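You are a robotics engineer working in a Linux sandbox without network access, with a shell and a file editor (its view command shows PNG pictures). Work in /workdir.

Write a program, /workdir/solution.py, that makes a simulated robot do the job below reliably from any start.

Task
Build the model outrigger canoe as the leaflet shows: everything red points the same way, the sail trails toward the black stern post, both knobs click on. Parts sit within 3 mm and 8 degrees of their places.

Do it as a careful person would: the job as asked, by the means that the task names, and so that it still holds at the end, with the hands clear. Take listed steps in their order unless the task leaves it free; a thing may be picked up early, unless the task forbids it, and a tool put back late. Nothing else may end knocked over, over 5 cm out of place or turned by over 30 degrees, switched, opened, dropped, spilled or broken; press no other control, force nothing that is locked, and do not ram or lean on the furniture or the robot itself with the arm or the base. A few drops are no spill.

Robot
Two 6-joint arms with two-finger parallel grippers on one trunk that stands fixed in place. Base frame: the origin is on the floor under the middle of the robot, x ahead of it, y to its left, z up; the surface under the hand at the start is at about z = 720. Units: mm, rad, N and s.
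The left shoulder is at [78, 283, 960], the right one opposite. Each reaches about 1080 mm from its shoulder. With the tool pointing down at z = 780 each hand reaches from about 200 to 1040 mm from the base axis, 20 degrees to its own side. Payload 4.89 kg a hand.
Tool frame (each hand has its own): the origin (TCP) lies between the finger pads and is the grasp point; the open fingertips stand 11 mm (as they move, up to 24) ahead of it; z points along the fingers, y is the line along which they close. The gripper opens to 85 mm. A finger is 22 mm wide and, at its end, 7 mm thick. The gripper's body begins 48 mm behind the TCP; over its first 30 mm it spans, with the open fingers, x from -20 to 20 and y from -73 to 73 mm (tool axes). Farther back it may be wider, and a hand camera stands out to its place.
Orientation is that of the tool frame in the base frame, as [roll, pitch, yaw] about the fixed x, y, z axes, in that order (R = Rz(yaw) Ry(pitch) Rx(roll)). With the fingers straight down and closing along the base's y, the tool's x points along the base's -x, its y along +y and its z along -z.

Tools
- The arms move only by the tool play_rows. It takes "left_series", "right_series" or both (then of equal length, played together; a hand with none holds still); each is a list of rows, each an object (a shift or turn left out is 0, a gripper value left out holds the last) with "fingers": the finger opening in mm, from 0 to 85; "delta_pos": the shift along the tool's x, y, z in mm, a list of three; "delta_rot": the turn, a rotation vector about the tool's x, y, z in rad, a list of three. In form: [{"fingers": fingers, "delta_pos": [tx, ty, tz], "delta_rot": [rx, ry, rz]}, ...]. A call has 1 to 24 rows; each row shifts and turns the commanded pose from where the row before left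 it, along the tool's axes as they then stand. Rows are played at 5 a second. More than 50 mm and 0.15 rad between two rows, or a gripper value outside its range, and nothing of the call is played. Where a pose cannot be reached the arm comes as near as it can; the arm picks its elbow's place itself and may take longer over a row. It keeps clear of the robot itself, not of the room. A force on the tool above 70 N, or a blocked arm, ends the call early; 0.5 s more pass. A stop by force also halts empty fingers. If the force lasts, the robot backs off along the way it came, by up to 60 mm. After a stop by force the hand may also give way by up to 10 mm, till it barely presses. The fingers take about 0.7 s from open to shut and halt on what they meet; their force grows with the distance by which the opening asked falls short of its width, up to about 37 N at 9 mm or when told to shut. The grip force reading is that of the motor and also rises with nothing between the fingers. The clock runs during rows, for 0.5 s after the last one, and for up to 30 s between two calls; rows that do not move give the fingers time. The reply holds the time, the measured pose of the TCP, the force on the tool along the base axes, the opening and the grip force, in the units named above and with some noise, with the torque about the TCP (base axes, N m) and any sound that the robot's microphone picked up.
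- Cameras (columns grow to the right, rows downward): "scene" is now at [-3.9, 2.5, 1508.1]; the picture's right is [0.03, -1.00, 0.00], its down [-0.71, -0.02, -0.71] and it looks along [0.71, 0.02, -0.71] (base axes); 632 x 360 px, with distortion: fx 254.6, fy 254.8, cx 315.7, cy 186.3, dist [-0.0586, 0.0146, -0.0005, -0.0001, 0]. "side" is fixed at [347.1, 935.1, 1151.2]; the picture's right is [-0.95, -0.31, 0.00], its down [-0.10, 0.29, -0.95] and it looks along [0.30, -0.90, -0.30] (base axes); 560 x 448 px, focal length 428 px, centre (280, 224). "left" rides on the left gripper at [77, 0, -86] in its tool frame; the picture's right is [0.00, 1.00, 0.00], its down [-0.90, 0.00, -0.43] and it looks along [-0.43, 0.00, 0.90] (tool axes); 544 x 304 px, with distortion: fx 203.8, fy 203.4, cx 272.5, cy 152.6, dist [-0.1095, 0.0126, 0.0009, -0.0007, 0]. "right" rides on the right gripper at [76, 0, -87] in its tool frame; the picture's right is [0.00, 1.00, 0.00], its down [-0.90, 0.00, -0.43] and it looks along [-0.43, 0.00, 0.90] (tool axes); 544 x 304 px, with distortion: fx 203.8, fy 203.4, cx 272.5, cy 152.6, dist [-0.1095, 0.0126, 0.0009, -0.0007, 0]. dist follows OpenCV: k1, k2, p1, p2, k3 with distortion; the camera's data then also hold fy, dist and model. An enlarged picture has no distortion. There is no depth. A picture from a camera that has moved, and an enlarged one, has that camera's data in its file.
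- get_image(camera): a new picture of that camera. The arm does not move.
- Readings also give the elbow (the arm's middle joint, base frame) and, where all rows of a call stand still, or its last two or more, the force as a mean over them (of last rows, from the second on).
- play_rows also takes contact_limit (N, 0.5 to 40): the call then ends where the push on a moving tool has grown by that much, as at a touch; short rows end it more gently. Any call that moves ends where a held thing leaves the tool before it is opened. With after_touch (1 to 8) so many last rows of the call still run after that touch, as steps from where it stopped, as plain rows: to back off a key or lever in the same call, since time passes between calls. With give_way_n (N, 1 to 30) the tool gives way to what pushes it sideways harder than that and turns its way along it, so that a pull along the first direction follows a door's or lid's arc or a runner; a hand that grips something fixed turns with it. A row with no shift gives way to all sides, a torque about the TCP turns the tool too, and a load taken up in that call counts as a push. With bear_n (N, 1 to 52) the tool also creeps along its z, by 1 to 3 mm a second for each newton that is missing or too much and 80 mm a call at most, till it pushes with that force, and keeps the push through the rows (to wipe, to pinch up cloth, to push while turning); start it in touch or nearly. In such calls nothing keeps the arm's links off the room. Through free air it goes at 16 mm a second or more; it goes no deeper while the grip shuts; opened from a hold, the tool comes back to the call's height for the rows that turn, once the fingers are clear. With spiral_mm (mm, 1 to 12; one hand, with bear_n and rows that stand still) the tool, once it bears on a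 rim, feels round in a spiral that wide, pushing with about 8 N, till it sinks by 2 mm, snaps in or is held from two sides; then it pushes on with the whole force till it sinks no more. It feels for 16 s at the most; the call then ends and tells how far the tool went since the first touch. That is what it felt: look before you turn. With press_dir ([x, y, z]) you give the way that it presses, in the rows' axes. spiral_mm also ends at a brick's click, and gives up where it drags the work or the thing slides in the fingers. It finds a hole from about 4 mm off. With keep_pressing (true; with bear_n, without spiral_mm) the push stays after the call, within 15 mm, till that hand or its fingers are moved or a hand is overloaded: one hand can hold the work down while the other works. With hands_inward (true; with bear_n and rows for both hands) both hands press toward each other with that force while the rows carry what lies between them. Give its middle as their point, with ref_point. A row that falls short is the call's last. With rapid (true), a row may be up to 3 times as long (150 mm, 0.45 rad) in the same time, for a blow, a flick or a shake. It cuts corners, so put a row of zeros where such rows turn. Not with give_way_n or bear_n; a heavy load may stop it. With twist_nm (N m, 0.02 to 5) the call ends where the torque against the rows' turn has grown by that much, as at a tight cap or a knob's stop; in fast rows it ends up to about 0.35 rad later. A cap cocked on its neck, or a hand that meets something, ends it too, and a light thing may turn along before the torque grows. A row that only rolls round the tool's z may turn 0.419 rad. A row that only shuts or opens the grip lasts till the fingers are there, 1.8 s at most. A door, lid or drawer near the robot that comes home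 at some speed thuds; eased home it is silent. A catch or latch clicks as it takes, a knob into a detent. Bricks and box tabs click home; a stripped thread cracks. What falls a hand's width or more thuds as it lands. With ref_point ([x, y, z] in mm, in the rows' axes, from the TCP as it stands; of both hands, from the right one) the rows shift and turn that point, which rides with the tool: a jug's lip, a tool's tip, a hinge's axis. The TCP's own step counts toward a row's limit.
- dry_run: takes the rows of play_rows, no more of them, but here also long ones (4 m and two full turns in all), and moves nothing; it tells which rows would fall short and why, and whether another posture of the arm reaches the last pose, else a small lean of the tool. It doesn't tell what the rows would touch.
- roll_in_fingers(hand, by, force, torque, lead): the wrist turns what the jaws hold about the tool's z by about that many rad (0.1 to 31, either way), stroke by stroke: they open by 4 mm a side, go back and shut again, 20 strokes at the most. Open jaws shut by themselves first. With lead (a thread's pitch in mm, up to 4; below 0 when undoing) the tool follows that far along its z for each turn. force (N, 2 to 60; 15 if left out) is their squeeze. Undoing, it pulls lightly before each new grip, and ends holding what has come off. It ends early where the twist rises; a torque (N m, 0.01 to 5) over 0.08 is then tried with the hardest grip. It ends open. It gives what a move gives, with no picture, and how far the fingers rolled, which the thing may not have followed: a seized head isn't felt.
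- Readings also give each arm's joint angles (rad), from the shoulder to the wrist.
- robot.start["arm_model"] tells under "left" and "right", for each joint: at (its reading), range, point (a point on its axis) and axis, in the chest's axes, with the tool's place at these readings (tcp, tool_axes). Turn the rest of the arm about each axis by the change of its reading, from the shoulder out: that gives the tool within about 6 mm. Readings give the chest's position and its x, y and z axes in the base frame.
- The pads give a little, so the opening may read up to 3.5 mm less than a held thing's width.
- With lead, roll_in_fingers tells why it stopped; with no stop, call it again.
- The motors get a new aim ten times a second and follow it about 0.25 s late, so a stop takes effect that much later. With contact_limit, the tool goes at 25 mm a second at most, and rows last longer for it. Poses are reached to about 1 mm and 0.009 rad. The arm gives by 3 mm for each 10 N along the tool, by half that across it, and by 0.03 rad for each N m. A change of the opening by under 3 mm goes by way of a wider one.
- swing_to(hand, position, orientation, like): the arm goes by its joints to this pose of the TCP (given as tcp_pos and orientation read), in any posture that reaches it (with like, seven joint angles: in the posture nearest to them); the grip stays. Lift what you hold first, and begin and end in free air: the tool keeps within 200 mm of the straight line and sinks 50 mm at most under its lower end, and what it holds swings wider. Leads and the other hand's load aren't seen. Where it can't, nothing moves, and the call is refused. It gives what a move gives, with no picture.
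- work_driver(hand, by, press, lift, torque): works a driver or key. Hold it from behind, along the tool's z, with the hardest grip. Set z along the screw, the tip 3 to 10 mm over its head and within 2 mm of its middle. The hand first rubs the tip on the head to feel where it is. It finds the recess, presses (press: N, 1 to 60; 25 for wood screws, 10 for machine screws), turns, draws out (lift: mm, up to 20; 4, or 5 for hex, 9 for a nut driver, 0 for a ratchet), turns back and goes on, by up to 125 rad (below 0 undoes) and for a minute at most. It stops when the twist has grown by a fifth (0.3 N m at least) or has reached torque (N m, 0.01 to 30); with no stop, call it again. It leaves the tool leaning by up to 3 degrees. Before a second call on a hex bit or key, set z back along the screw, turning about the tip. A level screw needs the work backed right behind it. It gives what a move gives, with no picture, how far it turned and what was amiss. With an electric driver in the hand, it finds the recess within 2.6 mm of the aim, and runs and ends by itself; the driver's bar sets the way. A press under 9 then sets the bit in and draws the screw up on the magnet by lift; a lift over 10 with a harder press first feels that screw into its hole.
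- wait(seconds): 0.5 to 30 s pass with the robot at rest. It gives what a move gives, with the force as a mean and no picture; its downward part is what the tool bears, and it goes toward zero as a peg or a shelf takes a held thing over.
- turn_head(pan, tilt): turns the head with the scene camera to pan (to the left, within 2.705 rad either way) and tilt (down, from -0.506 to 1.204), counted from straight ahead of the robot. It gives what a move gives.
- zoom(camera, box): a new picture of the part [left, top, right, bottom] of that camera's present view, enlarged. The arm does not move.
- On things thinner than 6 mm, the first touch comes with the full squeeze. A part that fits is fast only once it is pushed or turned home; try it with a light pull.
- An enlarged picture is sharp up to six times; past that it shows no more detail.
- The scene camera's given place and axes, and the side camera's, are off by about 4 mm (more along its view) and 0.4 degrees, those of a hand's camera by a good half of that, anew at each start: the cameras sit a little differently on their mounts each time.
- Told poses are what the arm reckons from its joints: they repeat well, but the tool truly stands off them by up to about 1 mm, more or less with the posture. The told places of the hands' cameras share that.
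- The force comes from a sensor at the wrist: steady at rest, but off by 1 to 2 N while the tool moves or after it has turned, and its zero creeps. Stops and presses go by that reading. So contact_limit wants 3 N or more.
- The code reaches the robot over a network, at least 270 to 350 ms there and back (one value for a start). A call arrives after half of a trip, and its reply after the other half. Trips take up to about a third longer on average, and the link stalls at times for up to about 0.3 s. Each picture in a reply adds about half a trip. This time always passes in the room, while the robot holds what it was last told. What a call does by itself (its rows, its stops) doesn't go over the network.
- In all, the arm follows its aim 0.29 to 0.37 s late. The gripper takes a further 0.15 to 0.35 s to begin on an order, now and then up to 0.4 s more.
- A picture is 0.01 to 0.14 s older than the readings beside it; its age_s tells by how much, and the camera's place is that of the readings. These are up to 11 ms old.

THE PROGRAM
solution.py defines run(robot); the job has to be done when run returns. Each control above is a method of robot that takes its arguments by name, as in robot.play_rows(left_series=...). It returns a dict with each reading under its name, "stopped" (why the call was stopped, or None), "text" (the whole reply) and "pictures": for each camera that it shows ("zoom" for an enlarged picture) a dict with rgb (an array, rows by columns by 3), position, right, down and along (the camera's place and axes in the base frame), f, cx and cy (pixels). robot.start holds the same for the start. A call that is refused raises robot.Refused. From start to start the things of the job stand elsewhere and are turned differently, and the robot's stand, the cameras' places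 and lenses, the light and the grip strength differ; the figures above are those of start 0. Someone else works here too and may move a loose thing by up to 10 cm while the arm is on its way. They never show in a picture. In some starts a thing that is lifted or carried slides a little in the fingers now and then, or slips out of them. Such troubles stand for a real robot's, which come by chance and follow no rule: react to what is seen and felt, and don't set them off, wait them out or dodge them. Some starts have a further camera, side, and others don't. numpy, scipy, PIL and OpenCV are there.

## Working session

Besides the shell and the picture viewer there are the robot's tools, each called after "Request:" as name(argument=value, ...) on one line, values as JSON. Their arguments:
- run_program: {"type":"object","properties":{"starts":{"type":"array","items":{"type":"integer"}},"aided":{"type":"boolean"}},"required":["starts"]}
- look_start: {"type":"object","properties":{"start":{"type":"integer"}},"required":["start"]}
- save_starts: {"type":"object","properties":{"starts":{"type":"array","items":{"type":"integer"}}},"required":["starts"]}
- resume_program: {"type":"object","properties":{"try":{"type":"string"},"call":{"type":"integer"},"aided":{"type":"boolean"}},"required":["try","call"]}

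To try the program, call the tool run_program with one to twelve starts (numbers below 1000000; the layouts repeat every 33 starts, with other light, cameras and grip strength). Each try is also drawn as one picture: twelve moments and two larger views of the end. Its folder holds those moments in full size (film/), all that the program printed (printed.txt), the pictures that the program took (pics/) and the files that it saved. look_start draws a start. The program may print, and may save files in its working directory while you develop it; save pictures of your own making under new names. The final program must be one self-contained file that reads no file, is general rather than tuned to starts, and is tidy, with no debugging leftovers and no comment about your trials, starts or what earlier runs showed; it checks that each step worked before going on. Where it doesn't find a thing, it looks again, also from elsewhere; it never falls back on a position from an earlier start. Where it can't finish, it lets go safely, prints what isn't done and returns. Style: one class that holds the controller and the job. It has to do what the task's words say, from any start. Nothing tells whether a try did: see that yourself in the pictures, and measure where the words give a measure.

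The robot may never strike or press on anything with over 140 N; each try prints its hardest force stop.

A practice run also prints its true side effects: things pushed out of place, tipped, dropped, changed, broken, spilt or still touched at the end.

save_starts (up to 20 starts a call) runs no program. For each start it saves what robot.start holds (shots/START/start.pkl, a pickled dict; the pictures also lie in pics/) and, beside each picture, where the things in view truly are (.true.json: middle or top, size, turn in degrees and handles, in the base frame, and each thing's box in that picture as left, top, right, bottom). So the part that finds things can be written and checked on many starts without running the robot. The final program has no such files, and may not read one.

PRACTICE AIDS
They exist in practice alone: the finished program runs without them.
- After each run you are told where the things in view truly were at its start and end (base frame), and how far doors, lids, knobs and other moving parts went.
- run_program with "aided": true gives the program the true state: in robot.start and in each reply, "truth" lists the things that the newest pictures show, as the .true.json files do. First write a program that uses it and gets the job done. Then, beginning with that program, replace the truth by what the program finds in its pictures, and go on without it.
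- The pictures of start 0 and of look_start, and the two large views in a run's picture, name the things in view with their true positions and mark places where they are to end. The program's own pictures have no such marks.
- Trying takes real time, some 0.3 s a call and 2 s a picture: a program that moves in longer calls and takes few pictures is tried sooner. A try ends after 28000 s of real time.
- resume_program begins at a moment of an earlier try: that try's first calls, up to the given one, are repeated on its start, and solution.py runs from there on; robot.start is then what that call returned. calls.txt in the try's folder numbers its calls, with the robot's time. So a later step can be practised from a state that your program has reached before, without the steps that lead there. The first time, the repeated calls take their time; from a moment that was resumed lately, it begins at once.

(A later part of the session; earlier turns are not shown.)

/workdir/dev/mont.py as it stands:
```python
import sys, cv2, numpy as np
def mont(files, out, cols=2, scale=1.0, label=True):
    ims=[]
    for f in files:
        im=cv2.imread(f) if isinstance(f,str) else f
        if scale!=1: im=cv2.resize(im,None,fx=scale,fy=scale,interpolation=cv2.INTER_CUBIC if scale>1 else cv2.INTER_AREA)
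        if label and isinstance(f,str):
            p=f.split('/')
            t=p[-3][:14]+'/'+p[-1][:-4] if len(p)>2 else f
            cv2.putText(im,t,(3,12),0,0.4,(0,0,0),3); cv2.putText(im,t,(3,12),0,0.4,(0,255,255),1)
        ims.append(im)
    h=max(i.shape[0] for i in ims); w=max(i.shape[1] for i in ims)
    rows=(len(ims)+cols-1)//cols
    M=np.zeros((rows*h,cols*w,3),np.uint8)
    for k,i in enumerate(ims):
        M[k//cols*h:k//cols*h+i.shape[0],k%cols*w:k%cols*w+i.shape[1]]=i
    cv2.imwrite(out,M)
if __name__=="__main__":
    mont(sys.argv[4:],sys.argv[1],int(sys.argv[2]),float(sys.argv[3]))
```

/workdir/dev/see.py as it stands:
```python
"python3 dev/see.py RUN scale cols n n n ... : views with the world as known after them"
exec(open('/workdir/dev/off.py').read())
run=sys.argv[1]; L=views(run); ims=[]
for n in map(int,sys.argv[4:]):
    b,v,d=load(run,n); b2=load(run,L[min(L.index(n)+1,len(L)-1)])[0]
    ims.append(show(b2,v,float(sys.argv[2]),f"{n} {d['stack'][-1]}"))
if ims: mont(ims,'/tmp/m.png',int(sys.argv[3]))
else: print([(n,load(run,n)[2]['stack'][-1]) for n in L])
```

Request:
run_program(starts=[0,3,10,14], aided=true)

```text
start 0: the program ran to its end; ended at 280 s after 116 calls; force stops 0; side effects: none; picture: runs/012_start0/film.png
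truly, at the start (base frame, mm): outrigger float middle [696.0, -321.0, 731.0], turned -18.0 degrees; strut middle [1023.0, 332.0, 743.0], turned -69.0 degrees; boom middle [928.0, -233.0, 725.0], turned -170.0 degrees; strut middle [684.0, 289.0, 743.0], turned -62.0 degrees; boom middle [592.0, -215.0, 725.0], turned -72.0 degrees; canoe seat middle [804.0, -155.0, 724.0], turned 102.0 degrees; prow board middle [473.0, 249.0, 726.0], turned 79.0 degrees; stern post middle [795.0, 370.0, 779.0], turned -90.0 degrees; mast middle [685.0, 385.0, 777.0], turned -90.0 degrees; sail middle [855.0, 388.0, 855.0], turned -90.0 degrees; boom knob middle [865.0, -88.0, 728.0], turned 19.0 degrees; boom knob middle [867.0, -272.0, 728.0], turned -44.0 degrees; parts block middle [745.0, 385.0, 746.0], turned -90.0 degrees; canoe hull middle [735.0, 70.0, 764.0], turned -90.0 degrees; green coral middle [659.0, -417.0, 749.0], turned -90.0 degrees; purple coral middle [713.0, -418.0, 757.0], turned -90.0 degrees
truly, at the end (base frame, mm): outrigger float middle [670.0, 49.0, 755.0], turned -90.0 degrees; strut middle [1011.0, 391.0, 728.0], turned 102.0 degrees; boom middle [928.0, -233.0, 725.0], turned -170.0 degrees; strut middle [670.0, -7.0, 789.0], turned -73.0 degrees; boom middle [592.0, -215.0, 725.0], turned -72.0 degrees; canoe seat middle [804.0, -155.0, 724.0], turned 102.0 degrees; prow board middle [473.0, 249.0, 726.0], turned 79.0 degrees; stern post middle [795.0, 370.0, 779.0], turned -90.0 degrees; mast middle [685.0, 385.0, 777.0], turned -90.0 degrees; sail middle [855.0, 388.0, 855.0], turned -90.0 degrees; boom knob middle [865.0, -88.0, 728.0], turned 19.0 degrees; boom knob middle [867.0, -272.0, 728.0], turned -44.0 degrees; ballast weight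 middle [640.0, -565.0, 728.0], turned -90.0 degrees; pink coral middle [659.0, -473.0, 753.0], turned -90.0 degrees; green coral middle [659.0, -417.0, 749.0], turned -90.0 degrees; yellow coral middle [713.0, -473.0, 761.0], turned -40.0 degrees
strut: the left hand was stopped in row 11 (left hand): the held thing left the tool; the commanded pose is now the measured one
strut: no grip reaches the strut
strut: no grip reaches the strut
strut: no grip reaches the strut
strut: no grip reaches the strut
strut: no grip reaches the strut
strut: no grip reaches the strut
Traceback (most recent call last):
  File "solution.py", line 1717, in run
    b.checkpoint(n); b.complete(n)
                     ~~~~~~~~~~^^^
  File "solution.py", line 1610, in complete
    raise RuntimeError(f"gave up on the {STEPS[number][0]}")
RuntimeError: gave up on the strut

start 3: the program ran to its end; ended at 616 s after 290 calls; force stops 0; side effects: none; picture: runs/012_start3/film.png
truly, at the start (base frame, mm): outrigger float middle [1046.0, -343.0, 731.0], turned 113.0 degrees; strut middle [1006.0, 300.0, 743.0], turned -121.0 degrees; boom middle [597.0, -180.0, 725.0], turned -91.0 degrees; strut middle [625.0, 61.0, 743.0], turned -116.0 degrees; boom middle [755.0, -309.0, 725.0], turned 88.0 degrees; canoe seat middle [858.0, -234.0, 724.0], turned 92.0 degrees; prow board middle [547.0, 241.0, 726.0], turned 124.0 degrees; stern post middle [845.0, 320.0, 779.0], turned -90.0 degrees; mast middle [735.0, 335.0, 777.0], turned -90.0 degrees; sail middle [905.0, 338.0, 855.0], turned -90.0 degrees; boom knob middle [914.0, -129.0, 728.0], turned -136.0 degrees; boom knob middle [861.0, -309.0, 728.0], turned 106.0 degrees; parts block middle [795.0, 335.0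, 746.0], turned -90.0 degrees; green coral middle [709.0, -467.0, 749.0], turned -90.0 degrees; purple coral middle [763.0, -468.0, 757.0], turned -90.0 degrees
truly, at the end (base frame, mm): outrigger float middle [720.0, 0.0, 755.0], turned -90.0 degrees; strut middle [720.0, 90.0, 777.0], turned -133.0 degrees; boom middle [778.0, 90.0, 793.0], turned -90.0 degrees; strut middle [720.0, -50.0, 777.0], turned -119.0 degrees; boom middle [777.0, -50.0, 793.0], turned 90.0 degrees; canoe seat middle [835.0, 46.0, 792.0], turned 90.0 degrees; prow board middle [834.0, -154.0, 798.0], turned -90.0 degrees; stern post middle [835.0, 185.0, 825.0], turned -90.0 degrees; mast middle [835.0, -5.0, 817.0], turned -121.0 degrees; sail middle [835.0, 45.0, 948.0], turned -91.0 degrees; boom knob middle [835.0, -50.0, 807.0], turned -113.0 degrees; boom knob middle [835.0, 90.0, 807.0], turned 132.0 degrees; pink coral middle [709.0, -523.0, 753.0], turned -90.0 degrees; ballast weight middle [690.0, -615.0, 728.0], turned -90.0 degrees; green coral middle [709.0, -467.0, 749.0], turned -90.0 degrees; yellow coral middle [763.0, -523.0, 761.0], turned -40.0 degrees
float: the canoe is not where it was
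done

start 10: the program ran to its end; ended at 1626 s after 690 calls; force stops 0; side effects: none; picture: runs/012_start10/film.png
truly, at the start (base frame, mm): outrigger float middle [572.0, -428.0, 731.0], turned 9.0 degrees; strut middle [559.0, 267.0, 743.0], turned 109.0 degrees; boom middle [699.0, -301.0, 725.0], turned -88.0 degrees; strut middle [517.0, 185.0, 743.0], turned -65.0 degrees; boom middle [564.0, -251.0, 725.0], turned -87.0 degrees; canoe seat middle [522.0, -151.0, 724.0], turned 81.0 degrees; prow board middle [480.0, 260.0, 726.0], turned -5.0 degrees; stern post middle [814.0, 319.0, 779.0], turned -83.0 degrees; mast middle [703.0, 322.0, 777.0], turned -83.0 degrees; sail middle [872.0, 344.0, 855.0], turned -83.0 degrees; boom knob middle [843.0, -438.0, 728.0], turned 135.0 degrees; boom knob middle [833.0, -208.0, 728.0], turned -96.0 degrees; canoe hull middle [685.0, -30.0, 764.0], turned -90.0 degrees; parts block middle [763.0, 329.0, 746.0], turned -83.0 degrees
truly, at the end (base frame, mm): outrigger float middle [620.0, -51.0, 755.0], turned -90.0 degrees; strut middle [620.0, 39.0, 777.0], turned -172.0 degrees; boom middle [678.0, -100.0, 793.0], turned -90.0 degrees; strut middle [621.0, -100.0, 777.0], turned -79.0 degrees; boom middle [678.0, 39.0, 793.0], turned -89.0 degrees; canoe seat middle [736.0, -4.0, 792.0], turned 90.0 degrees; prow board middle [736.0, -204.0, 798.0], turned -90.0 degrees; stern post middle [734.0, 135.0, 825.0], turned -89.0 degrees; mast middle [735.0, -54.0, 817.0], turned -119.0 degrees; sail middle [741.0, -5.0, 948.0], turned -98.0 degrees; boom knob middle [735.0, -100.0, 807.0], turned 159.0 degrees; boom knob middle [735.0, 40.0, 807.0], turned -82.0 degrees; parts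 block middle [762.0, 329.0, 746.0], turned -83.0 degrees; pink coral middle [609.0, -573.0, 753.0], turned -90.0 degrees; green coral middle [609.0, -517.0, 749.0], turned -90.0 degrees; ballast weight middle [590.0, -665.0, 728.0], turned -90.0 degrees
sail: the sail is not in its place
sail: no sail is to be seen
sail: no sail is to be seen
sail: no sail is to be seen
sail: no sail is to be seen
sail: no sail is to be seen
sail: no sail is to be seen
Traceback (most recent call last):
  File "solution.py", line 1717, in run
    b.checkpoint(n); b.complete(n)
                     ~~~~~~~~~~^^^
  File "solution.py", line 1610, in complete
    raise RuntimeError(f"gave up on the {STEPS[number][0]}")
RuntimeError: gave up on the sail

start 14: the program ran to its end; ended at 1659 s after 690 calls; force stops 0; side effects: none; picture: runs/012_start14/film.png
truly, at the start (base frame, mm): outrigger float middle [748.0, -353.0, 731.0], turned -1.0 degrees; strut middle [593.0, 271.0, 727.0], turned -168.0 degrees; boom middle [813.0, -209.0, 725.0], turned -86.0 degrees; strut middle [658.0, 150.0, 743.0], turned -77.0 degrees; boom middle [869.0, -270.0, 725.0], turned 105.0 degrees; canoe seat middle [1041.0, -283.0, 724.0], turned -12.0 degrees; prow board middle [869.0, 294.0, 734.0], turned -149.0 degrees; stern post middle [746.0, 344.0, 779.0], turned -90.0 degrees; mast middle [636.0, 359.0, 777.0], turned -90.0 degrees; sail middle [806.0, 362.0, 855.0], turned -90.0 degrees; boom knob middle [975.0, -358.0, 728.0], turned -109.0 degrees; boom knob middle [653.0, -423.0, 728.0], turned -10.0 degrees; parts block middle [696.0, 359.0, 746.0], turned -90.0 degrees; canoe hull middle [785.0, 20.0, 764.0], turned -90.0 degrees
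truly, at the end (base frame, mm): outrigger float middle [721.0, 0.0, 755.0], turned -90.0 degrees; strut middle [721.0, 90.0, 777.0], turned 165.0 degrees; boom middle [778.0, -50.0, 793.0], turned -90.0 degrees; strut middle [721.0, -50.0, 777.0], turned -92.0 degrees; boom middle [778.0, 90.0, 793.0], turned 90.0 degrees; canoe seat middle [836.0, 46.0, 792.0], turned 90.0 degrees; prow board middle [835.0, -154.0, 798.0], turned -89.0 degrees; stern post middle [835.0, 184.0, 825.0], turned -90.0 degrees; mast middle [837.0, -4.0, 817.0], turned -135.0 degrees; sail middle [855.0, 45.0, 947.0], turned -104.0 degrees; boom knob middle [835.0, -50.0, 807.0], turned -99.0 degrees; boom knob middle [835.0, 90.0, 807.0], turned 33.0 degrees; parts block middle [695.0, 361.0, 746.0], turned -89.0 degrees; pink coral middle [709.0, -523.0, 753.0], turned -90.0 degrees; ballast weight middle [690.0, -615.0, 728.0], turned -90.0 degrees; green coral middle [709.0, -467.0, 749.0], turned -90.0 degrees
sail: the sail is not in its place
sail: no sail is to be seen
sail: no sail is to be seen
sail: no sail is to be seen
sail: no sail is to be seen
sail: no sail is to be seen
sail: no sail is to be seen
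Traceback (most recent call last):
  File "solution.py", line 1717, in run
    b.checkpoint(n); b.complete(n)
                     ~~~~~~~~~~^^^
  File "solution.py", line 1610, in complete
    raise RuntimeError(f"gave up on the {STEPS[number][0]}")
RuntimeError: gave up on the sail
```

```bash
cd /workdir && sed -n 245,285p src/30_job.py; cat runs/012_start0/log.txt | cut -c1-220
```

```text
        """A view of a step's place and of its part, which is at this pose."""
        corners, place = corners_of(SHAPES[STEPS[number][0]]), self.place_of(number)
        near = self.tool(hand)[:3, 3]
        points = near + np.clip(np.r_[apply(pose, corners), apply(place, corners)] - near, -95, 95)
        return self.look(hand, np.r_[points, apply(place, [45 * spin[:3, 0] for spin in spins(8)])], 1.2)

    def measure_place(self, view, number):
        """Where this view shows a step's place to be."""
        hull = self.fixtures["hull"]
        canoe = HULL + [solid(piece.colour, apply(inv(hull) @ part.pose, piece.points))
                        for step, part in self.built.items() if step != number for piece in part.kind.shape]
        part = (SHAPES[STEPS[number][0]], self.held_pose() if self.held else self.place_of(number))
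        for play in (1, 6):
            found = self.fit([view], canoe, hull, (play, play, 0.5, 1e-4, 1e-4, 0.004 * play), [part],
                             frame(self.place_of(number)[:3, 3]))
            self.last = found
            if found.support > 0.45:
                self.move_fixture("hull", axes_frame((*found.pose[:2, 3], self.table), found.pose[:3, 1], Z))
                return found.pose @ frame(STEPS[number][1])
        raise RuntimeError("the canoe is not where it was")

    @staticmethod
    def is_home(view, pose, place):
        """Whether a part is at its place, allowing for how poorly a view tells distance."""
        miss, ray = (pose - place)[:3, 3], unit((place - view.pose)[:3, 3])
        return norm(np.cross(miss, ray)) < 1.9 and abs(miss @ ray) < 5 and norm(turn_of(inv(place) @ pose)) < 0.1

    @staticmethod
    def next_try(home, misses):
        """The sideways shift from home that is likeliest to go in, given where it did not."""
        offsets = np.array(list(product(np.arange(-4.5, 4.6, 0.3), np.arange(-3, 3.1, 0.3))))
        chance = np.exp(-norm(offsets / (0.8, 0.5), axis=1))
        shifts = offsets @ axes_frame((0, 0, 0), home[:3, 1], -Z)[:3, :2].T
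        for miss in misses:
            chance[norm((home[:3, 3] + shifts - miss)[:, :2], axis=1) < 1] *= 0.05
        return shifts[((cdist(shifts, shifts) < 0.85) @ chance).argmax()]

    def peck(self, number):
        """Lowers the held part, lifting and shifting it a little each time that it meets a rim."""
        held, hand, kind, misses = self.held, self.held.hand, self.held.kind, []
        while len(misses) < 14:
[29 t=84 c=27] inspected [ 716. -411.  728.] missing ['knob']
[32 t=93 c=29] inspected [1045.  399.  728.] missing ['knob']
[34 t=99 c=30] inspected [835. 159. 728.] missing ['knob']
[36 t=104 c=33] inspected [805. -51. 728.] missing []
[36] t=104 cpu=33 prepared missing []
    hull [785.4  70.8 719.8] [ -0.    0.  -89.9] err [0.4 0.7 0.3]
    block [744.9 384.9 719.8] [ -0.1  -0.1 -90. ] err [-0.1 -0.1 -0.2]
    rack [ 739.4 -445.3  719.8] [  0.   0. -90.] err None
    leaflet [927.4  85.3 719.9] [ -0.1   0.  -91.5] err None
    mast [684.6 385.2 777.4] up [-0. -0.  1.] b 1.02 err [-0.4  0.2  0.4]
    stern post [793.3 369.6 778.8] up [ 0. -0.  1.] b 0.82 err [-1.7 -0.4 -0.2]
    sail [852.3 387.1 856.1] up [0. 0. 1.] b 0.83 err [-2.7 -0.9  1.1]
    strut [1019.4  332.2  742.8] up [0. 0. 1.] b 0.71 err [-3.6  0.2 -0.2]
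    strut [683.9 290.  742.6] up [0. 0. 1.] b 0.73 err [-0.1  1.  -0.4]
    boom [ 925.2 -230.4  724.9] up [ 0. -0.  1.] b 0.75 err [-2.8  2.6 -0.1]
    seat [ 804.  -153.4  724.3] up [0. 0. 1.] b 0.68 err [0.  1.6 0.3]
    float [ 697.5 -319.3  731. ] up [ 0. -0.  1.] b 0.77 err [1.5 1.7 0. ]
    knob [ 866.  -272.5  728.4] up [-0.  0.  1.] b 0.92 err [-1.  -0.5  0.4]
    prow board [473.6 249.  726.1] up [-0.  1.  0.] b 0.79 err [ 0.6 -0.   0.1]
    boom [ 592.1 -214.2  724.9] up [0. 0. 1.] b 0.70 err [ 0.1  0.8 -0.1]
    knob [864.9 -87.6 728.4] up [-0.  0.  1.] b 0.76 err [-0.1  0.4  0.4]
table 719.8733453712346
[36 t=104 c=33] STEP 0 float
[40 t=120 c=34] PICK float right cost 0.7 None w 25 tilt 1 at [ 695.3 -320.5  731.1] b 0.91 err [-0.7  0.5  0.1]
[43 t=127 c=34]   grasped right w 24.8 miss [-0.3,0.1,0.2] [-0.3,-0.1,0.0]° F [0.2, -0.7, 0.4]
[48 t=136 c=35]  hand [0.0,0.0,-0.1] [0.0,0.4,0.1]° s0.90 w 24.8 err [-1.   0.6  0.3] | hull [0.4,-0.9,0.3] s0.69
      off [-0.5,1.5,18.1] [0.0,0.6,0.2]° F [0.0, -0.4, -1.2]
[51 t=142 c=35]  hand [0.1,0.1,-0.2] [0.0,0.2,0.0]° s0.91 w 24.8 err [0.1 0.6 0.3] | hull [-0.3,0.1,0.1] s0.68
      off [-0.2,0.5,0.2] [-0.1,0.3,0.2]° F [-0.4, -1.2, 0.9]
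[54 t=146 c=35]   VERIFY True [-0.5,0.4,0.9] [-0.2,0.4,0.1]° b 0.66 seen 0.97 goal-truth [-0.3  0.2 -0.1] | hull [0.4,0.1,0.0] s0.73
[54 t=146 c=35] STEP 1 strut
[58 t=160 c=37] PICK strut left cost 3.0 None w 15 tilt 1 at [684.1 290.5 742.5] b 0.73 err [ 0.1  1.5 -0.5]
[61 t=167 c=37]   grasped left w 14.4 miss [0.3,-0.6,-0.4] [0.1,-0.1,-0.1]° F [0.2, 0.5, -0.6]
[66 t=176 c=37]  hand [-2.9,-0.2,5.0] [0.1,1.6,0.2]° s0.50 w 14.4 err [ 0.2  4.  -4.9] | hull [-0.2,1.0,0.0] s0.62
      off [-2.6,-1.4,17.2] [0.3,-1.8,-0.3]° F [0.3, 0.3, 0.2]
[69 t=180 c=38]  hand [-0.1,-0.1,0.2] [0.0,0.1,0.0]° s0.51 w 14.4 err [ 0.5  4.2 -5.4] | hull [0.1,0.2,0.0] s0.67
      off [0.1,-0.4,6.7] [0.0,-0.2,-0.4]° F [-0.1, 0.0, 1.8]
[73 t=188 c=38]  hand [-1.4,-0.1,3.1] [0.3,3.1,0.2]° s0.49 w 14.4 err [ 0.7  3.  -5.1] | hull [0.8,-0.3,0.2] s0.65
      off [-2.5,0.1,-5.2] [0.3,-3.2,-0.5]° F [-1.3, -0.5, 0.9]
[77 t=195 c=38]  hand [-2.3,0.1,2.2] [0.0,-1.9,-0.1]° s0.55 w 14.4 err [ 0.4  5.9 -7. ] | hull [0.0,0.1,0.3] s0.66
      off [-1.5,-0.2,4.8] [-0.1,1.9,0.0]° F [-0.0, -0.6, 1.7]
[81 t=202 c=38]  hand [0.0,0.0,0.1] [0.0,0.0,0.0]° s0.54 w 14.4 err [ 0.5  6.1 -7.3] | hull [-0.1,0.0,0.2] s0.67
      off [1.5,-0.1,4.6] [-0.1,-0.2,0.0]° F [0.6, 0.1, 1.9]
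[84 t=207 c=38]   VERIFY True [0.2,-0.5,1.3] [0.1,-1.1,0.1]° b 0.62 seen 1.00 goal-truth [  0.6   6.5 -12.1] | hull [0.0,0.0,0.2] s0.71
[84 t=207 c=38] STEP 2 strut
[87 t=216 c=39] PICK strut left cost 8.1 None w 15 tilt 60 at [1022.   333.3  742.7] b 0.71 err [-1.   1.3 -0.3]
[90 t=223 c=39]   grasped left w 14.4 miss [0.4,0.2,-0.9] [-0.2,-0.1,0.1]° F [-0.1, 0.3, 0.1]
  [93] stopped: stopped in row 11 (left hand): the held thing left the tool; the commanded pose is now the measured one
  [93] heard thud
[93 t=230 c=40] TROUBLE the left hand was stopped in row 11 (left hand): the held thing left the tool; the commanded pose is now the measured one ['build', 'insert', 'travel']
[96 t=236 c=41] inspected [915. 264. 740.] missing ['strut']
[106 t=245 c=56] TROUBLE no grip reaches the strut ['build', 'approach']
[108 t=266 c=57] inspected [501. 600. 740.] missing []
[108 t=266 c=57] TROUBLE no grip reaches the strut ['build', 'approach']
[110 t=270 c=57] inspected [481. 636. 740.] missing []
[110 t=270 c=57] TROUBLE no grip reaches the strut ['build', 'approach']
[112 t=273 c=58] inspected [460. 671. 740.] missing []
[112 t=273 c=58] TROUBLE no grip reaches the strut ['build', 'approach']
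[114 t=276 c=58] inspected [439. 706. 740.] missing []
[114 t=276 c=58] TROUBLE no grip reaches the strut ['build', 'approach']
[116 t=279 c=59] inspected [418. 742. 740.] missing []
[116 t=279 c=59] TROUBLE no grip reaches the strut ['build', 'approach']
Traceback (most recent call last):
  File "solution.py", line 1717, in run
    b.checkpoint(n); b.complete(n)
                     ~~~~~~~~~~^^^
  File "solution.py", line 1610, in complete
    raise RuntimeError(f"gave up on the {STEPS[number][0]}")
RuntimeError: gave up on the strut
```

View /workdir/runs/012_start3/film.png

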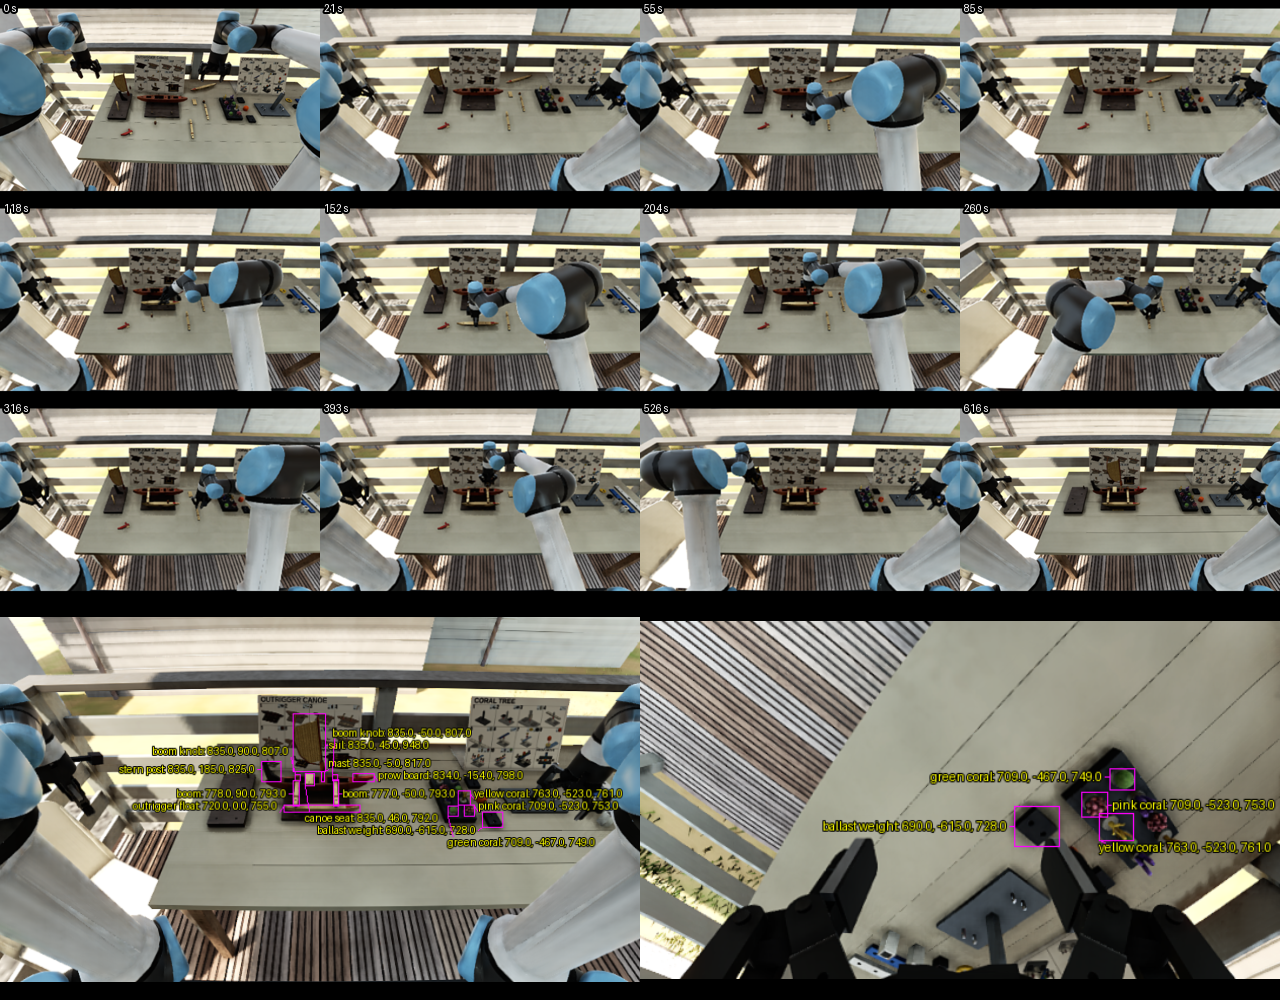

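```bash
cd /workdir && grep -v '^    [a-z]' runs/012_start3/log.txt | cut -c1-200
```

```text
[28 t=71 c=21] inspected [1065.  378.  729.] missing ['knob']
[30 t=77 c=22] inspected [885.  18. 729.] missing []
[30] t=77 cpu=22 prepared missing []
table 720.7733453712345
[30 t=77 c=22] STEP 0 float
[34 t=92 c=26] PICK float right cost 15.3 None w 25 tilt 40 at [1045.5 -342.1  731.9] b 0.77 err [-0.5  0.9  0.9]
[37 t=101 c=26]   grasped right w 24.3 miss [0.3,0.4,-0.2] [-0.2,0.0,-0.1]° F [-0.5, -0.8, 1.5]
[43 t=115 c=28]  hand [-0.3,-0.1,0.0] [-0.1,-0.3,-0.1]° s0.86 w 24.3 err [ 0.5 -1.6  1.2] | hull [-0.2,0.7,0.3] s0.52
      off [0.6,-0.4,18.1] [0.2,0.2,0.1]° F [0.4, -0.4, -0.5]
[46 t=120 c=28]  hand [0.1,0.1,-0.4] [0.0,0.4,0.2]° s0.85 w 24.3 err [ 0.5 -2.2  0.4] | hull [0.1,-0.6,0.1] s0.45
      off [1.2,1.1,7.4] [0.0,-0.2,-0.2]° F [0.2, -0.5, 0.3]
[50 t=126 c=28] TROUBLE the canoe is not where it was ['build', 'insert', 'peck', 'measure_place', 'measure_place']
[59 t=145 c=31] PICK float right cost 0.6 None w 25 tilt 0 at [566.   20.3 731.9] b 1.00 err [ 0.  -0.7  0.9]
[62 t=154 c=31]   grasped right w 25.0 miss [0.3,0.1,-0.1] [-0.1,0.2,-0.1]° F [0.2, -0.3, 0.7]
[67 t=162 c=32]  hand [-0.4,0.1,0.0] [0.0,0.1,0.0]° s0.91 w 25.0 err [0.5 0.3 1.2] | hull [0.4,-0.1,0.5] s0.67
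      off [-0.7,0.2,16.9] [0.0,-0.1,0.2]° F [-0.5, 0.0, -0.7]
[70 t=167 c=32]  hand [0.0,0.0,0.0] [0.0,0.1,0.0]° s0.90 w 25.0 err [ 0.4 -0.3  0.9] | hull [-0.4,0.2,0.3] s0.54
      off [0.2,-0.1,-0.2] [0.0,-0.2,0.2]° F [0.5, -0.0, -0.3]
[73 t=172 c=32]   VERIFY True [0.5,-0.2,0.5] [0.1,-0.1,0.3]° b 0.96 seen 0.86 goal-truth [ 0.8 -0.1  0.8] | hull [0.1,0.3,0.4] s0.68
[73 t=172 c=32] STEP 1 strut
[76 t=179 c=35] PICK strut right cost 2.8 None w 15 tilt 0 at [625.1  61.2 743.6] b 0.72 err [0.1 0.2 0.6]
[79 t=186 c=35]   grasped right w 14.7 miss [0.3,-0.3,0.2] [-0.1,-0.2,-0.1]° F [0.3, 0.1, 0.1]
[84 t=194 c=35]  hand [-0.5,-0.1,0.1] [0.0,-0.1,0.0]° s0.39 w 14.7 err [0.4 0.5 0.3] | hull [0.1,0.3,0.0] s0.61
      off [-0.7,0.3,21.5] [0.0,-0.1,-0.2]° F [0.3, -0.0, 0.2]
[87 t=199 c=35]  hand [-1.4,0.2,3.4] [-0.1,4.2,-0.4]° s0.50 w 14.7 err [ 0.   2.5 -3. ] | hull [0.4,-0.2,0.3] s0.69
      off [-2.1,0.2,-4.1] [-0.1,-4.3,0.1]° F [0.1, -0.2, 1.3]
[90 t=204 c=35]   VERIFY True [0.4,0.3,-0.8] [0.2,-0.4,0.0]° b 0.71 seen 1.00 goal-truth [-0.1  0.2  0.8] | hull [0.2,0.0,0.1] s0.75
[90 t=204 c=35] STEP 2 strut
[94 t=217 c=37] PICK strut left cost 6.5 None w 15 tilt 40 at [1005.6  300.1  743.6] b 0.68 err [-0.4  0.1  0.6]
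[97 t=224 c=37]   grasped left w 14.7 miss [0.1,0.7,1.3] [0.3,0.1,-0.1]° F [-1.1, 0.1, -0.2]
[102 t=235 c=37]  hand [0.1,0.0,0.2] [0.0,-0.4,0.1]° s0.66 w 14.4 err [-0.7 -0.   0.7] | hull [-0.3,-1.2,-0.2] s0.67
      off [0.5,2.5,22.1] [0.4,0.7,0.1]° F [-0.1, -0.5, 0.4]
[105 t=240 c=37]  hand [-0.1,0.0,0.1] [0.0,-0.3,0.0]° s0.59 w 14.4 err [-1.2  0.4 -0.1] | hull [-0.5,0.4,-0.6] s0.65
      off [-0.4,0.5,1.7] [0.5,0.1,0.3]° F [0.2, 0.3, 2.2]
[108 t=245 c=37]   VERIFY True [-0.4,0.4,-0.7] [-0.1,0.5,0.0]° b 0.73 seen 1.00 goal-truth [-0.9  0.2  0.8] | hull [-0.2,-0.2,-0.5] s0.64
[108 t=245 c=37] STEP 3 boom
[110 t=251 c=39] PICK boom left cost 1.4 None w 14 tilt 0 at [ 596.9 -179.8  725.8] b 0.92 err [-0.1  0.2  0.8]
[113 t=258 c=39]   grasped left w 14.1 miss [-0.2,0.7,-0.9] [0.1,-0.1,0.0]° F [0.7, -0.6, -0.5]
[118 t=267 c=39]  hand [0.2,0.0,-0.3] [0.0,0.1,0.0]° s0.80 w 14.1 err [-0.9  0.2  0.4] | hull [-0.1,0.9,-0.5] s0.71
      off [-0.2,-0.4,31.1] [0.2,0.1,-0.1]° F [-0.5, 0.1, 0.4]
[121 t=271 c=39]  hand [0.1,0.1,-0.6] [0.0,-2.2,-0.2]° s0.77 w 14.1 err [-0.2  0.3  1. ] | hull [-0.1,0.1,-0.5] s0.67
      off [-0.2,1.2,17.7] [2.6,0.0,0.1]° F [0.1, 0.3, 0.9]
[125 t=279 c=39]  hand [0.0,-0.1,-0.1] [0.0,0.0,0.1]° s0.83 w 14.1 err [-0.7 -0.1  0.9] | hull [0.3,-0.2,-0.6] s0.69
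      off [-0.1,-0.1,0.7] [-0.1,0.0,0.0]° F [-0.2, -1.0, 1.6]
[128 t=284 c=39]   VERIFY True [0.0,-0.1,0.5] [-0.3,0.0,0.1]° b 0.83 seen 0.97 goal-truth [-0.4 -0.1  0.8] | hull [0.0,0.2,-0.4] s0.66
[128 t=284 c=39] STEP 4 boom
[143 t=316 c=51] PICK boom right cost 1.3 None w 14 tilt 0 at [ 678.4 -257.7  725.8] b 0.92 err [0.4 0.3 0.8]
[146 t=323 c=51]   grasped right w 14.1 miss [-0.2,-0.4,-1.4] [-0.2,-0.1,0.1]° F [0.0, 0.0, 0.0]
[151 t=331 c=51]  hand [0.0,0.0,-0.1] [0.0,0.0,0.1]° s0.83 w 14.1 err [-0.3  0.1  0.8] | hull [0.0,0.3,0.0] s0.72
      off [-0.1,-1.1,31.0] [-0.1,0.0,-0.2]° F [-0.3, 0.2, 0.0]
[154 t=337 c=51]  hand [0.1,0.0,-0.1] [0.0,0.1,0.0]° s0.83 w 14.1 err [0.5 0.1 1.1] | hull [-0.1,0.2,0.1] s0.72
      off [0.0,-0.4,0.3] [-0.3,0.0,-0.1]° F [0.2, -0.2, 1.6]
[157 t=342 c=51]   VERIFY True [0.1,-0.3,0.3] [-0.4,0.0,0.4]° b 0.84 seen 0.97 goal-truth [0.9 0.1 0.8] | hull [0.0,0.0,-0.1] s0.68
[157 t=342 c=51] STEP 5 knob
[160 t=348 c=52] PICK knob right cost 2.4 None w 19 tilt 10 at [ 861.7 -309.4  729.2] b 0.96 err [ 0.7 -0.4  1.2]
[163 t=355 c=52]   grasped right w 18.9 miss [-0.1,-0.1,0.1] [-0.3,0.1,0.1]° F [-0.3, 0.1, 0.1]
[168 t=363 c=52]  hand [-0.2,-0.1,-0.1] [0.0,-0.1,0.0]° s0.51 w 18.9 err [ 0.  -0.6  1. ] | hull [0.4,-0.2,0.3] s0.69
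      off [0.2,-0.2,20.5] [0.3,0.0,-0.1]° F [-0.5, -0.2, 0.2]
  [170] heard snap
[171 t=369 c=52]  hand [0.2,0.0,0.1] [0.0,0.0,0.0]° s0.57 w 18.9 err [ 0.3 -0.3  0.3] | hull [-0.4,-0.3,0.1] s0.71
      off [0.2,0.3,-0.1] [-0.1,-0.1,-0.1]° F [-0.5, -0.1, 0.9]
[174 t=374 c=53]   VERIFY True [0.2,0.0,0.2] [0.0,0.0,-0.1]° b 0.78 seen 1.00 goal-truth [0.2 0.  0.3] | hull [-0.1,0.2,0.2] s0.70
[174 t=374 c=53] STEP 6 knob
[177 t=379 c=53] PICK knob right cost 1.8 None w 19 tilt 0 at [ 914.6 -129.2  729.3] b 0.82 err [ 0.6 -0.2  1.3]
[180 t=386 c=53]   grasped right w 18.2 miss [-0.2,0.1,-0.2] [-0.2,0.1,0.2]° F [0.1, -0.1, -0.2]
[185 t=393 c=53]  hand [-0.1,0.0,0.2] [0.0,-0.1,0.0]° s0.73 w 18.2 err [0.2 0.1 0.9] | hull [0.3,0.2,0.0] s0.78
      off [-0.4,-0.3,20.7] [0.0,0.0,-0.3]° F [-0.1, -0.2, -0.1]
  [187] heard snap
[188 t=398 c=54]  hand [0.0,0.2,0.0] [0.0,0.0,0.0]° s0.58 w 18.9 err [-0.1 -0.2  0.2] | hull [0.0,-0.6,-0.1] s0.68
      off [0.0,-0.1,0.0] [0.0,0.0,0.3]° F [0.3, -0.3, 1.5]
[191 t=403 c=54]   VERIFY True [0.1,-0.1,0.1] [0.0,-0.2,0.0]° b 0.74 seen 1.00 goal-truth [ 0.1 -0.5  0.3] | hull [0.2,0.2,-0.1] s0.81
[191 t=403 c=54] STEP 7 seat
[194 t=410 c=54] PICK seat right cost 2.7 None w 62 tilt 0 at [ 858.3 -234.7  725. ] b 0.78 err [ 0.3 -0.7  1. ]
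[197 t=417 c=54]   grasped right w 62.1 miss [0.3,0.6,1.2] [0.3,-0.1,-0.1]° F [0.6, -1.4, 3.5]
[202 t=426 c=55]  hand [-0.6,0.0,0.4] [0.0,0.2,0.0]° s0.85 w 62.1 err [ 0.7 -0.3  0.5] | hull [-0.2,-0.1,0.3] s0.74
      off [1.0,0.7,19.9] [0.0,0.1,0.1]° F [-0.2, -0.5, 0.2]
[205 t=431 c=55]  hand [0.2,0.0,0.0] [0.0,-0.3,0.0]° s0.87 w 62.1 err [ 0.7 -0.4 -0.6] | hull [0.1,0.2,0.1] s0.77
      off [0.1,0.5,-1.0] [0.1,0.1,0.1]° F [0.3, -0.3, 1.3]
[208 t=436 c=55]   VERIFY True [-0.1,0.4,-0.7] [-0.1,0.3,0.1]° b 0.89 seen 0.99 goal-truth [-0.1 -0.1  1.3] | hull [-0.2,-0.3,0.3] s0.75
[208 t=436 c=55] STEP 8 prow board
[212 t=449 c=57] PICK prow board left cost 14.2 hand_over w 15.5 tilt 0 at [545.5 241.5 727.1] b 0.79 err [-1.5  0.5  1.1]
[215 t=455 c=57]   grasped left w 16.6 miss [-0.2,-0.8,-0.2] [-0.1,-0.2,-0.4]° F [-0.6, -0.8, -0.2]
[222 t=475 c=57]  hand [-0.1,-0.2,-0.3] [0.2,0.5,-0.6]° s0.68 w 16.6 err [-0.1 -0.3  0.2] | hull [-0.2,-0.3,0.3] s0.75
[225 t=481 c=57]   grasped right w 76.2 miss [0.0,-0.2,0.6] [0.2,0.2,0.2]° F [0.5, 0.2, 0.8]
[231 t=496 c=58]  hand [-0.4,0.1,0.2] [-0.2,0.4,0.3]° s0.73 w 76.2 err [ 0.7 -0.6  0.6] | hull [0.4,0.3,-0.1] s0.63
      off [-0.9,0.2,21.5] [-0.4,0.2,-0.6]° F [0.5, 0.1, 0.3]
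[234 t=502 c=58]  hand [0.0,0.0,-0.2] [0.2,0.2,-0.3]° s0.74 w 76.2 err [ 1.7 -0.1 -0.8] | hull [-0.4,0.0,-0.2] s0.56
      off [0.0,0.9,-0.9] [-0.2,-0.1,0.2]° F [0.3, -0.7, 0.8]
[237 t=506 c=58]   VERIFY True [0.3,0.2,-0.4] [0.2,0.0,0.0]° b 0.73 seen 0.98 goal-truth [ 0.5 -0.2  1.3] | hull [0.1,-0.1,0.1] s0.63
[237 t=506 c=58] STEP 9 stern post
[241 t=517 c=59] PICK stern post left cost 3.2 None w 22 tilt 10 at [844.6 320.2 779.7] b 0.82 err [-0.4  0.2  0.7]
[244 t=524 c=59]   grasped left w 22.1 miss [0.6,-0.2,0.4] [0.3,0.0,-0.1]° F [0.6, -0.3, -0.2]
[249 t=531 c=59]  hand [-0.5,0.1,0.5] [0.0,-0.3,0.0]° s0.82 w 22.1 err [0.2 0.2 0.4] | hull [-0.1,0.8,-0.8] s0.69
      off [0.6,-0.7,22.3] [0.3,0.1,-0.1]° F [0.2, 0.0, 0.1]
[252 t=537 c=59]  hand [0.2,-0.1,0.2] [0.1,0.1,0.1]° s0.76 w 22.1 err [ 0.2 -0.  -0.2] | hull [0.0,-0.2,-0.7] s0.66
      off [0.0,0.3,-0.2] [0.2,0.0,-0.1]° F [-0.1, 0.7, 0.3]
[255 t=542 c=59]   VERIFY True [0.1,0.3,-0.6] [0.4,0.0,-0.3]° b 0.74 seen 0.99 goal-truth [0.1 0.  0.8] | hull [-0.1,0.2,-0.4] s0.68
[255 t=542 c=59] STEP 10 mast
[258 t=547 c=60] PICK mast left cost 1.4 None w 10 tilt 10 at [734.3 335.  778.3] b 1.02 err [-0.7  0.   1.3]
[261 t=553 c=60]   grasped left w 9.6 miss [0.1,0.2,-0.7] [0.0,-0.1,-0.3]° F [0.5, 0.3, -0.7]
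[266 t=563 c=60]  hand [-0.7,0.4,0.2] [-0.1,-0.4,0.1]° s0.69 w 9.6 err [-0.  -0.3  0.3] | hull [0.5,0.8,-0.1] s0.74
      off [-0.2,0.5,34.2] [0.6,0.0,0.0]° F [0.0, -0.2, 0.1]
[269 t=570 c=61]  hand [0.5,-0.1,-0.1] [0.1,0.2,0.0]° s0.71 w 9.6 err [0.6 0.2 0.3] | hull [-0.1,-0.3,-0.1] s0.68
      off [0.5,0.7,1.1] [-0.2,-0.1,0.0]° F [0.3, -0.3, 0.9]
[272 t=575 c=61]   VERIFY True [0.3,-0.1,0.0] [-0.2,0.3,0.1]° b 0.85 seen 0.90 goal-truth [-0.3  0.7  0.3] | hull [-0.1,0.0,0.1] s0.69
[272 t=575 c=61] STEP 11 sail
[275 t=583 c=62] PICK sail left cost 7.4 None w 6.6 tilt 32 at [903.6 339.9 857.3] b 0.90 err [-1.4  1.9  2.3]
[278 t=589 c=62]   grasped left w 6.7 miss [1.2,0.9,0.1] [0.2,0.1,-0.2]° F [0.5, 0.3, 0.6]
[283 t=597 c=62]  hand [-1.3,-0.6,-0.6] [-0.3,-0.3,0.8]° s0.48 w 6.7 err [-1.   3.4  1.9] | hull [-1.8,-1.8,0.0] s0.73
      off [1.1,2.6,40.6] [0.1,0.3,-0.8]° F [1.1, 0.3, 0.2]
[286 t=605 c=62]  hand [0.3,0.5,0.0] [-0.3,-0.1,0.4]° s0.49 w 6.7 err [-0.5  3.1  1.6] | hull [0.4,0.6,-0.1] s0.71
      off [0.6,1.3,1.6] [0.5,0.0,-0.8]° F [-0.1, -0.9, 1.1]
[289 t=610 c=63]   VERIFY True [-0.7,-0.2,0.0] [0.2,-0.7,-0.6]° b 0.44 seen 0.89 goal-truth [ -1.2 -10.2   4.1] | hull [-0.1,0.1,-0.1] s0.71
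```

```bash
cd /workdir && python3 dev/see.py 012_start0 1 3 66 69 73 77 81 84 && cat dev/off.py | sed -n 1,100p; ls -la --time-style=full-iso runs/012_start*/film.png
```

```text
"offline helpers: load the fragments as class Builder"
import glob,pickle,sys,time,os
sys.path.insert(0,'/workdir/dev')
from mont import mont
_src=''.join(open(f).read() for f in sorted(glob.glob('/workdir/src/*.py')))
if 'class CanoeBuilder' not in _src: _src=open('/workdir/src/00_head.py').read()+'class CanoeBuilder:\n'+''.join(open(f).read() for f in sorted(glob.glob('/workdir/src/2*.py')))
open('/tmp/_all.py','w').write(_src); exec(compile(_src,'/tmp/_all.py','exec'))
np.set_printoptions(suppress=True,precision=2,linewidth=200)
def bare():
    b=CanoeBuilder.__new__(CanoeBuilder); b.random=np.random.default_rng(0); return b
def told(p): return axes_frame(p['position'],np.array(p['down']),np.array(p['along']))
NAMES={'outrigger float':'float','boom knob':'knob','canoe seat':'seat'}
def true_pose(t):
    n=NAMES.get(t['name'],t['name']); sh={'canoe hull':HULL,'parts block':BLOCK,'leaflet':LEAFLET,'plug rack':RACK}.get(n) or SHAPES.get(n)
    if sh is None: return n,None,[]
    R=frame(t['centre'],Z*np.radians(t['yaw'])); m=frame(-middle_of(sh))
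    if t['tilt']>60: return n,sh,[R@frame(turn=a*np.pi/2)@m for a in (X,-X,Y)]
    return n,sh,[R@frame(turn=Y*np.radians(t['tilt'])*(-1 if n=='sail' else 1))@m]
def draw(b,view,items,scale=2,crop=True,size=None,text=None):
    im=cv2.resize((view.level[:,:,::-1]**.8*255).astype(np.uint8),None,fx=scale,fy=scale,interpolation=cv2.INTER_CUBIC); A=[]
    for k,(sh,T) in enumerate(items):
        px=b.outline(view,sh,T,items[:k]+items[k+1:])[1]; px=np.rint((px+.5)*scale-.5).astype(int); A.append(px)
        im[px[:,1],px[:,0]]=(0,255,0) if k==0 else (255,128,0)
    if crop and len(A[0]):
        lo=np.maximum(A[0].min(0)-25,0); hi=A[0].max(0)+25; im=im[lo[1]:hi[1],lo[0]:hi[0]].copy()
    if size:
        k=min(size[0]/im.shape[1],size[1]/im.shape[0])
        if abs(k-1)>.15 and scale==2: return draw(b,view,items,min(2*k,6)*1.001,crop,size,text)
        im=im[:size[1],:size[0]].copy()
    if text: cv2.putText(im,text,(2,12),0,.42,(0,0,0),3); cv2.putText(im,text,(2,12),0,.42,(0,255,255),1)
    return im

def unpack(p):
    if p is None: return None
    return SimpleNamespace(**{k:(KINDS[v] if k=='kind' else v) for k,v in p.items()})
def restore(w):
    b=bare()
    for k in ('state','aim','mount','trim','table','fixtures'): setattr(b,k,w[k])
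    b.loose=[unpack(p) for p in w['loose']]; b.built={k:unpack(p) for k,p in w['built'].items()}; b.held=unpack(w['held'])
    b.lenses={c:{k:(np.zeros(v,np.uint8) if k=='rgb' else v) for k,v in l.items()} for c,l in w['lenses'].items()}
    for k,v in w.get('extra',{}).items(): setattr(b,k,v)
    return b
def load(run,n):
    "-> builder (as before that view was used), view, record"
    run=run if '/' in run else glob.glob(f'/workdir/runs/{run}')[0]
    d=pickle.load(open(f'{run}/v/{n:03d}.pkl','rb')); b=restore(d['world'])
    L=sorted(int(os.path.basename(f)[:-4]) for f in glob.glob(run+'/v/*.pkl'))
    pic=dict(d['pic'],rgb=cv2.imread(sorted(glob.glob(run+'/pics/*_zoom.png'),key=lambda f:int(os.path.basename(f).split('_')[0]))[-len(L):][L.index(n)])[:,:,::-1].copy())
    v=b.make_view(pic,d['pose'])
    for hand in SIDE:
        if hand==d['camera'] or norm(b.tool(hand)[:3,3]-d['pose'][:3,3])<300: v.blinds.append((finger_shape(b.opening(hand)),b.tool(hand)))
    return b,v,d
def views(run):
    run=glob.glob(f'/workdir/runs/{run}')[0]
    return [int(os.path.basename(f)[:-4]) for f in sorted(glob.glob(run+'/v/*.pkl'))]
def show(b,v,scale=1.5,text=None):
    im=cv2.resize((v.level[:,:,::-1]**.8*255).astype(np.uint8),None,fx=scale,fy=scale,interpolation=cv2.INTER_CUBIC)
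    for p in [*b.loose,*b.built.values()]:
        px=b.outline(v,p.kind.shape,p.pose,[])[1]; px=np.rint((px+.5)*scale-.5).astype(int)
        if len(px):
            im[px[:,1],px[:,0]]=(0,255,0)
            if p in [q for q in b.loose if q is p]:
                for c,t in (((0,0,0),3),((0,255,255),1)): cv2.putText(im,'%s %.2f'%(p.kind.name[:5],p.belief),tuple(int(a) for a in px.min(0)-(5,3)),0,.36,c,t)
    for n,T in b.fixtures.items():
        px=b.outline(v,FIXTURES[n],T,[])[1]; px=np.rint((px+.5)*scale-.5).astype(int); im[px[:,1],px[:,0]]=(255,128,0)
    if text:
        for c,t in (((0,0,0),3),((255,255,255),1)): cv2.putText(im,text,(2,12),0,.42,c,t)
    return im
_load=load
def load(run,n):
    "old runs: rebuild the rigid camera mount"
    b,v,d=_load(run,n)
    if isinstance(b.trim,dict):
        for m in views(run)[7:9]:
            if m<n:
                c,w,e=_load(run,m); h=e['camera']; b.mount=dict(b.mount); b.mount[h]=inv(c.tool(h))@c.told_pose(e['pic'])@b.trim[h]
        if d['camera'] in SIDE: v.pose=b.tool(d['camera'])@b.mount[d['camera']]
        b.trim=b.trim['scene']
        for k,p in b.built.items(): p.pose=b.place_of(k)
    return b,v,d
def dd(a,b_,R=None):
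    R=(a if R is None else R)[:3,:3]
    return '%s %s°'%(np.round(R.T@(b_[:3,3]-a[:3,3]),1).tolist(),np.round(np.degrees(R.T@turn_of(b_@inv(a))),1).tolist())
def at_truth(kind,pose,d):
    c=apply(pose,middle_of(kind.shape))
    e=min([np.array(t['centre'])-c for t in d['truth'] if NAMES.get(t['name'],t['name'])==kind.name],key=norm)
    return frame(e)@pose
def rectify(b,v,P,xs,zs,y=0,k=6,gain=1,gamma=.5,shape=None,step=10):
    "picture laid on the plane y of pose P; x right, z up"
    gx,gz=np.meshgrid(np.arange(xs[0]*k,xs[1]*k)/k,np.arange(zs[1]*k,zs[0]*k,-1)/k)
    px=b.project(v,apply(P,np.stack([gx,0*gx+y,gz],2))).astype(np.float32)
    im=(np.clip(cv2.remap(v.level,px,None,cv2.INTER_CUBIC)*gain,0,1)[:,:,::-1]**gamma*255).astype(np.uint8).copy()
    for x in range(int(np.ceil(xs[0]/step))*step,xs[1],step):
        im[::4,(x-xs[0])*k]=(0,255,255); cv2.putText(im,str(x),((x-xs[0])*k+1,10),0,.33,(0,255,255),1)
    for z in range(int(np.floor(zs[0]/step))*step+step,zs[1],step):
        im[(zs[1]-z)*k,::4]=(0,255,255); cv2.putText(im,str(z),(0,(zs[1]-z)*k-1),0,.33,(0,255,255),1)
    if shape:
        q=b.outline(v,shape,P,[])[1]; eye=apply(inv(P),v.pose[:3,3]); r=b.rays(v,q)@P[:3,:3]; p=eye+r*((y-eye[1])/r[:,1:2])
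        for a in p: cv2.circle(im,(int((a[0]-xs[0])*k),int((zs[1]-a[2])*k)),0,(0,0,255))
    return im
-rw-r--r-- 1 agent agent 1651844 1970-01-01 00:00:00.000000000 +0000 runs/012_start0/film.png
-rw-r--r-- 1 agent agent 1728210 1970-01-01 00:00:00.000000000 +0000 runs/012_start10/film.png
-rw-r--r-- 1 agent agent 1675155 1970-01-01 00:00:00.000000000 +0000 runs/012_start14/film.png
-rw-r--r-- 1 agent agent 1753362 1970-01-01 00:00:00.000000000 +0000 runs/012_start3/film.png
```

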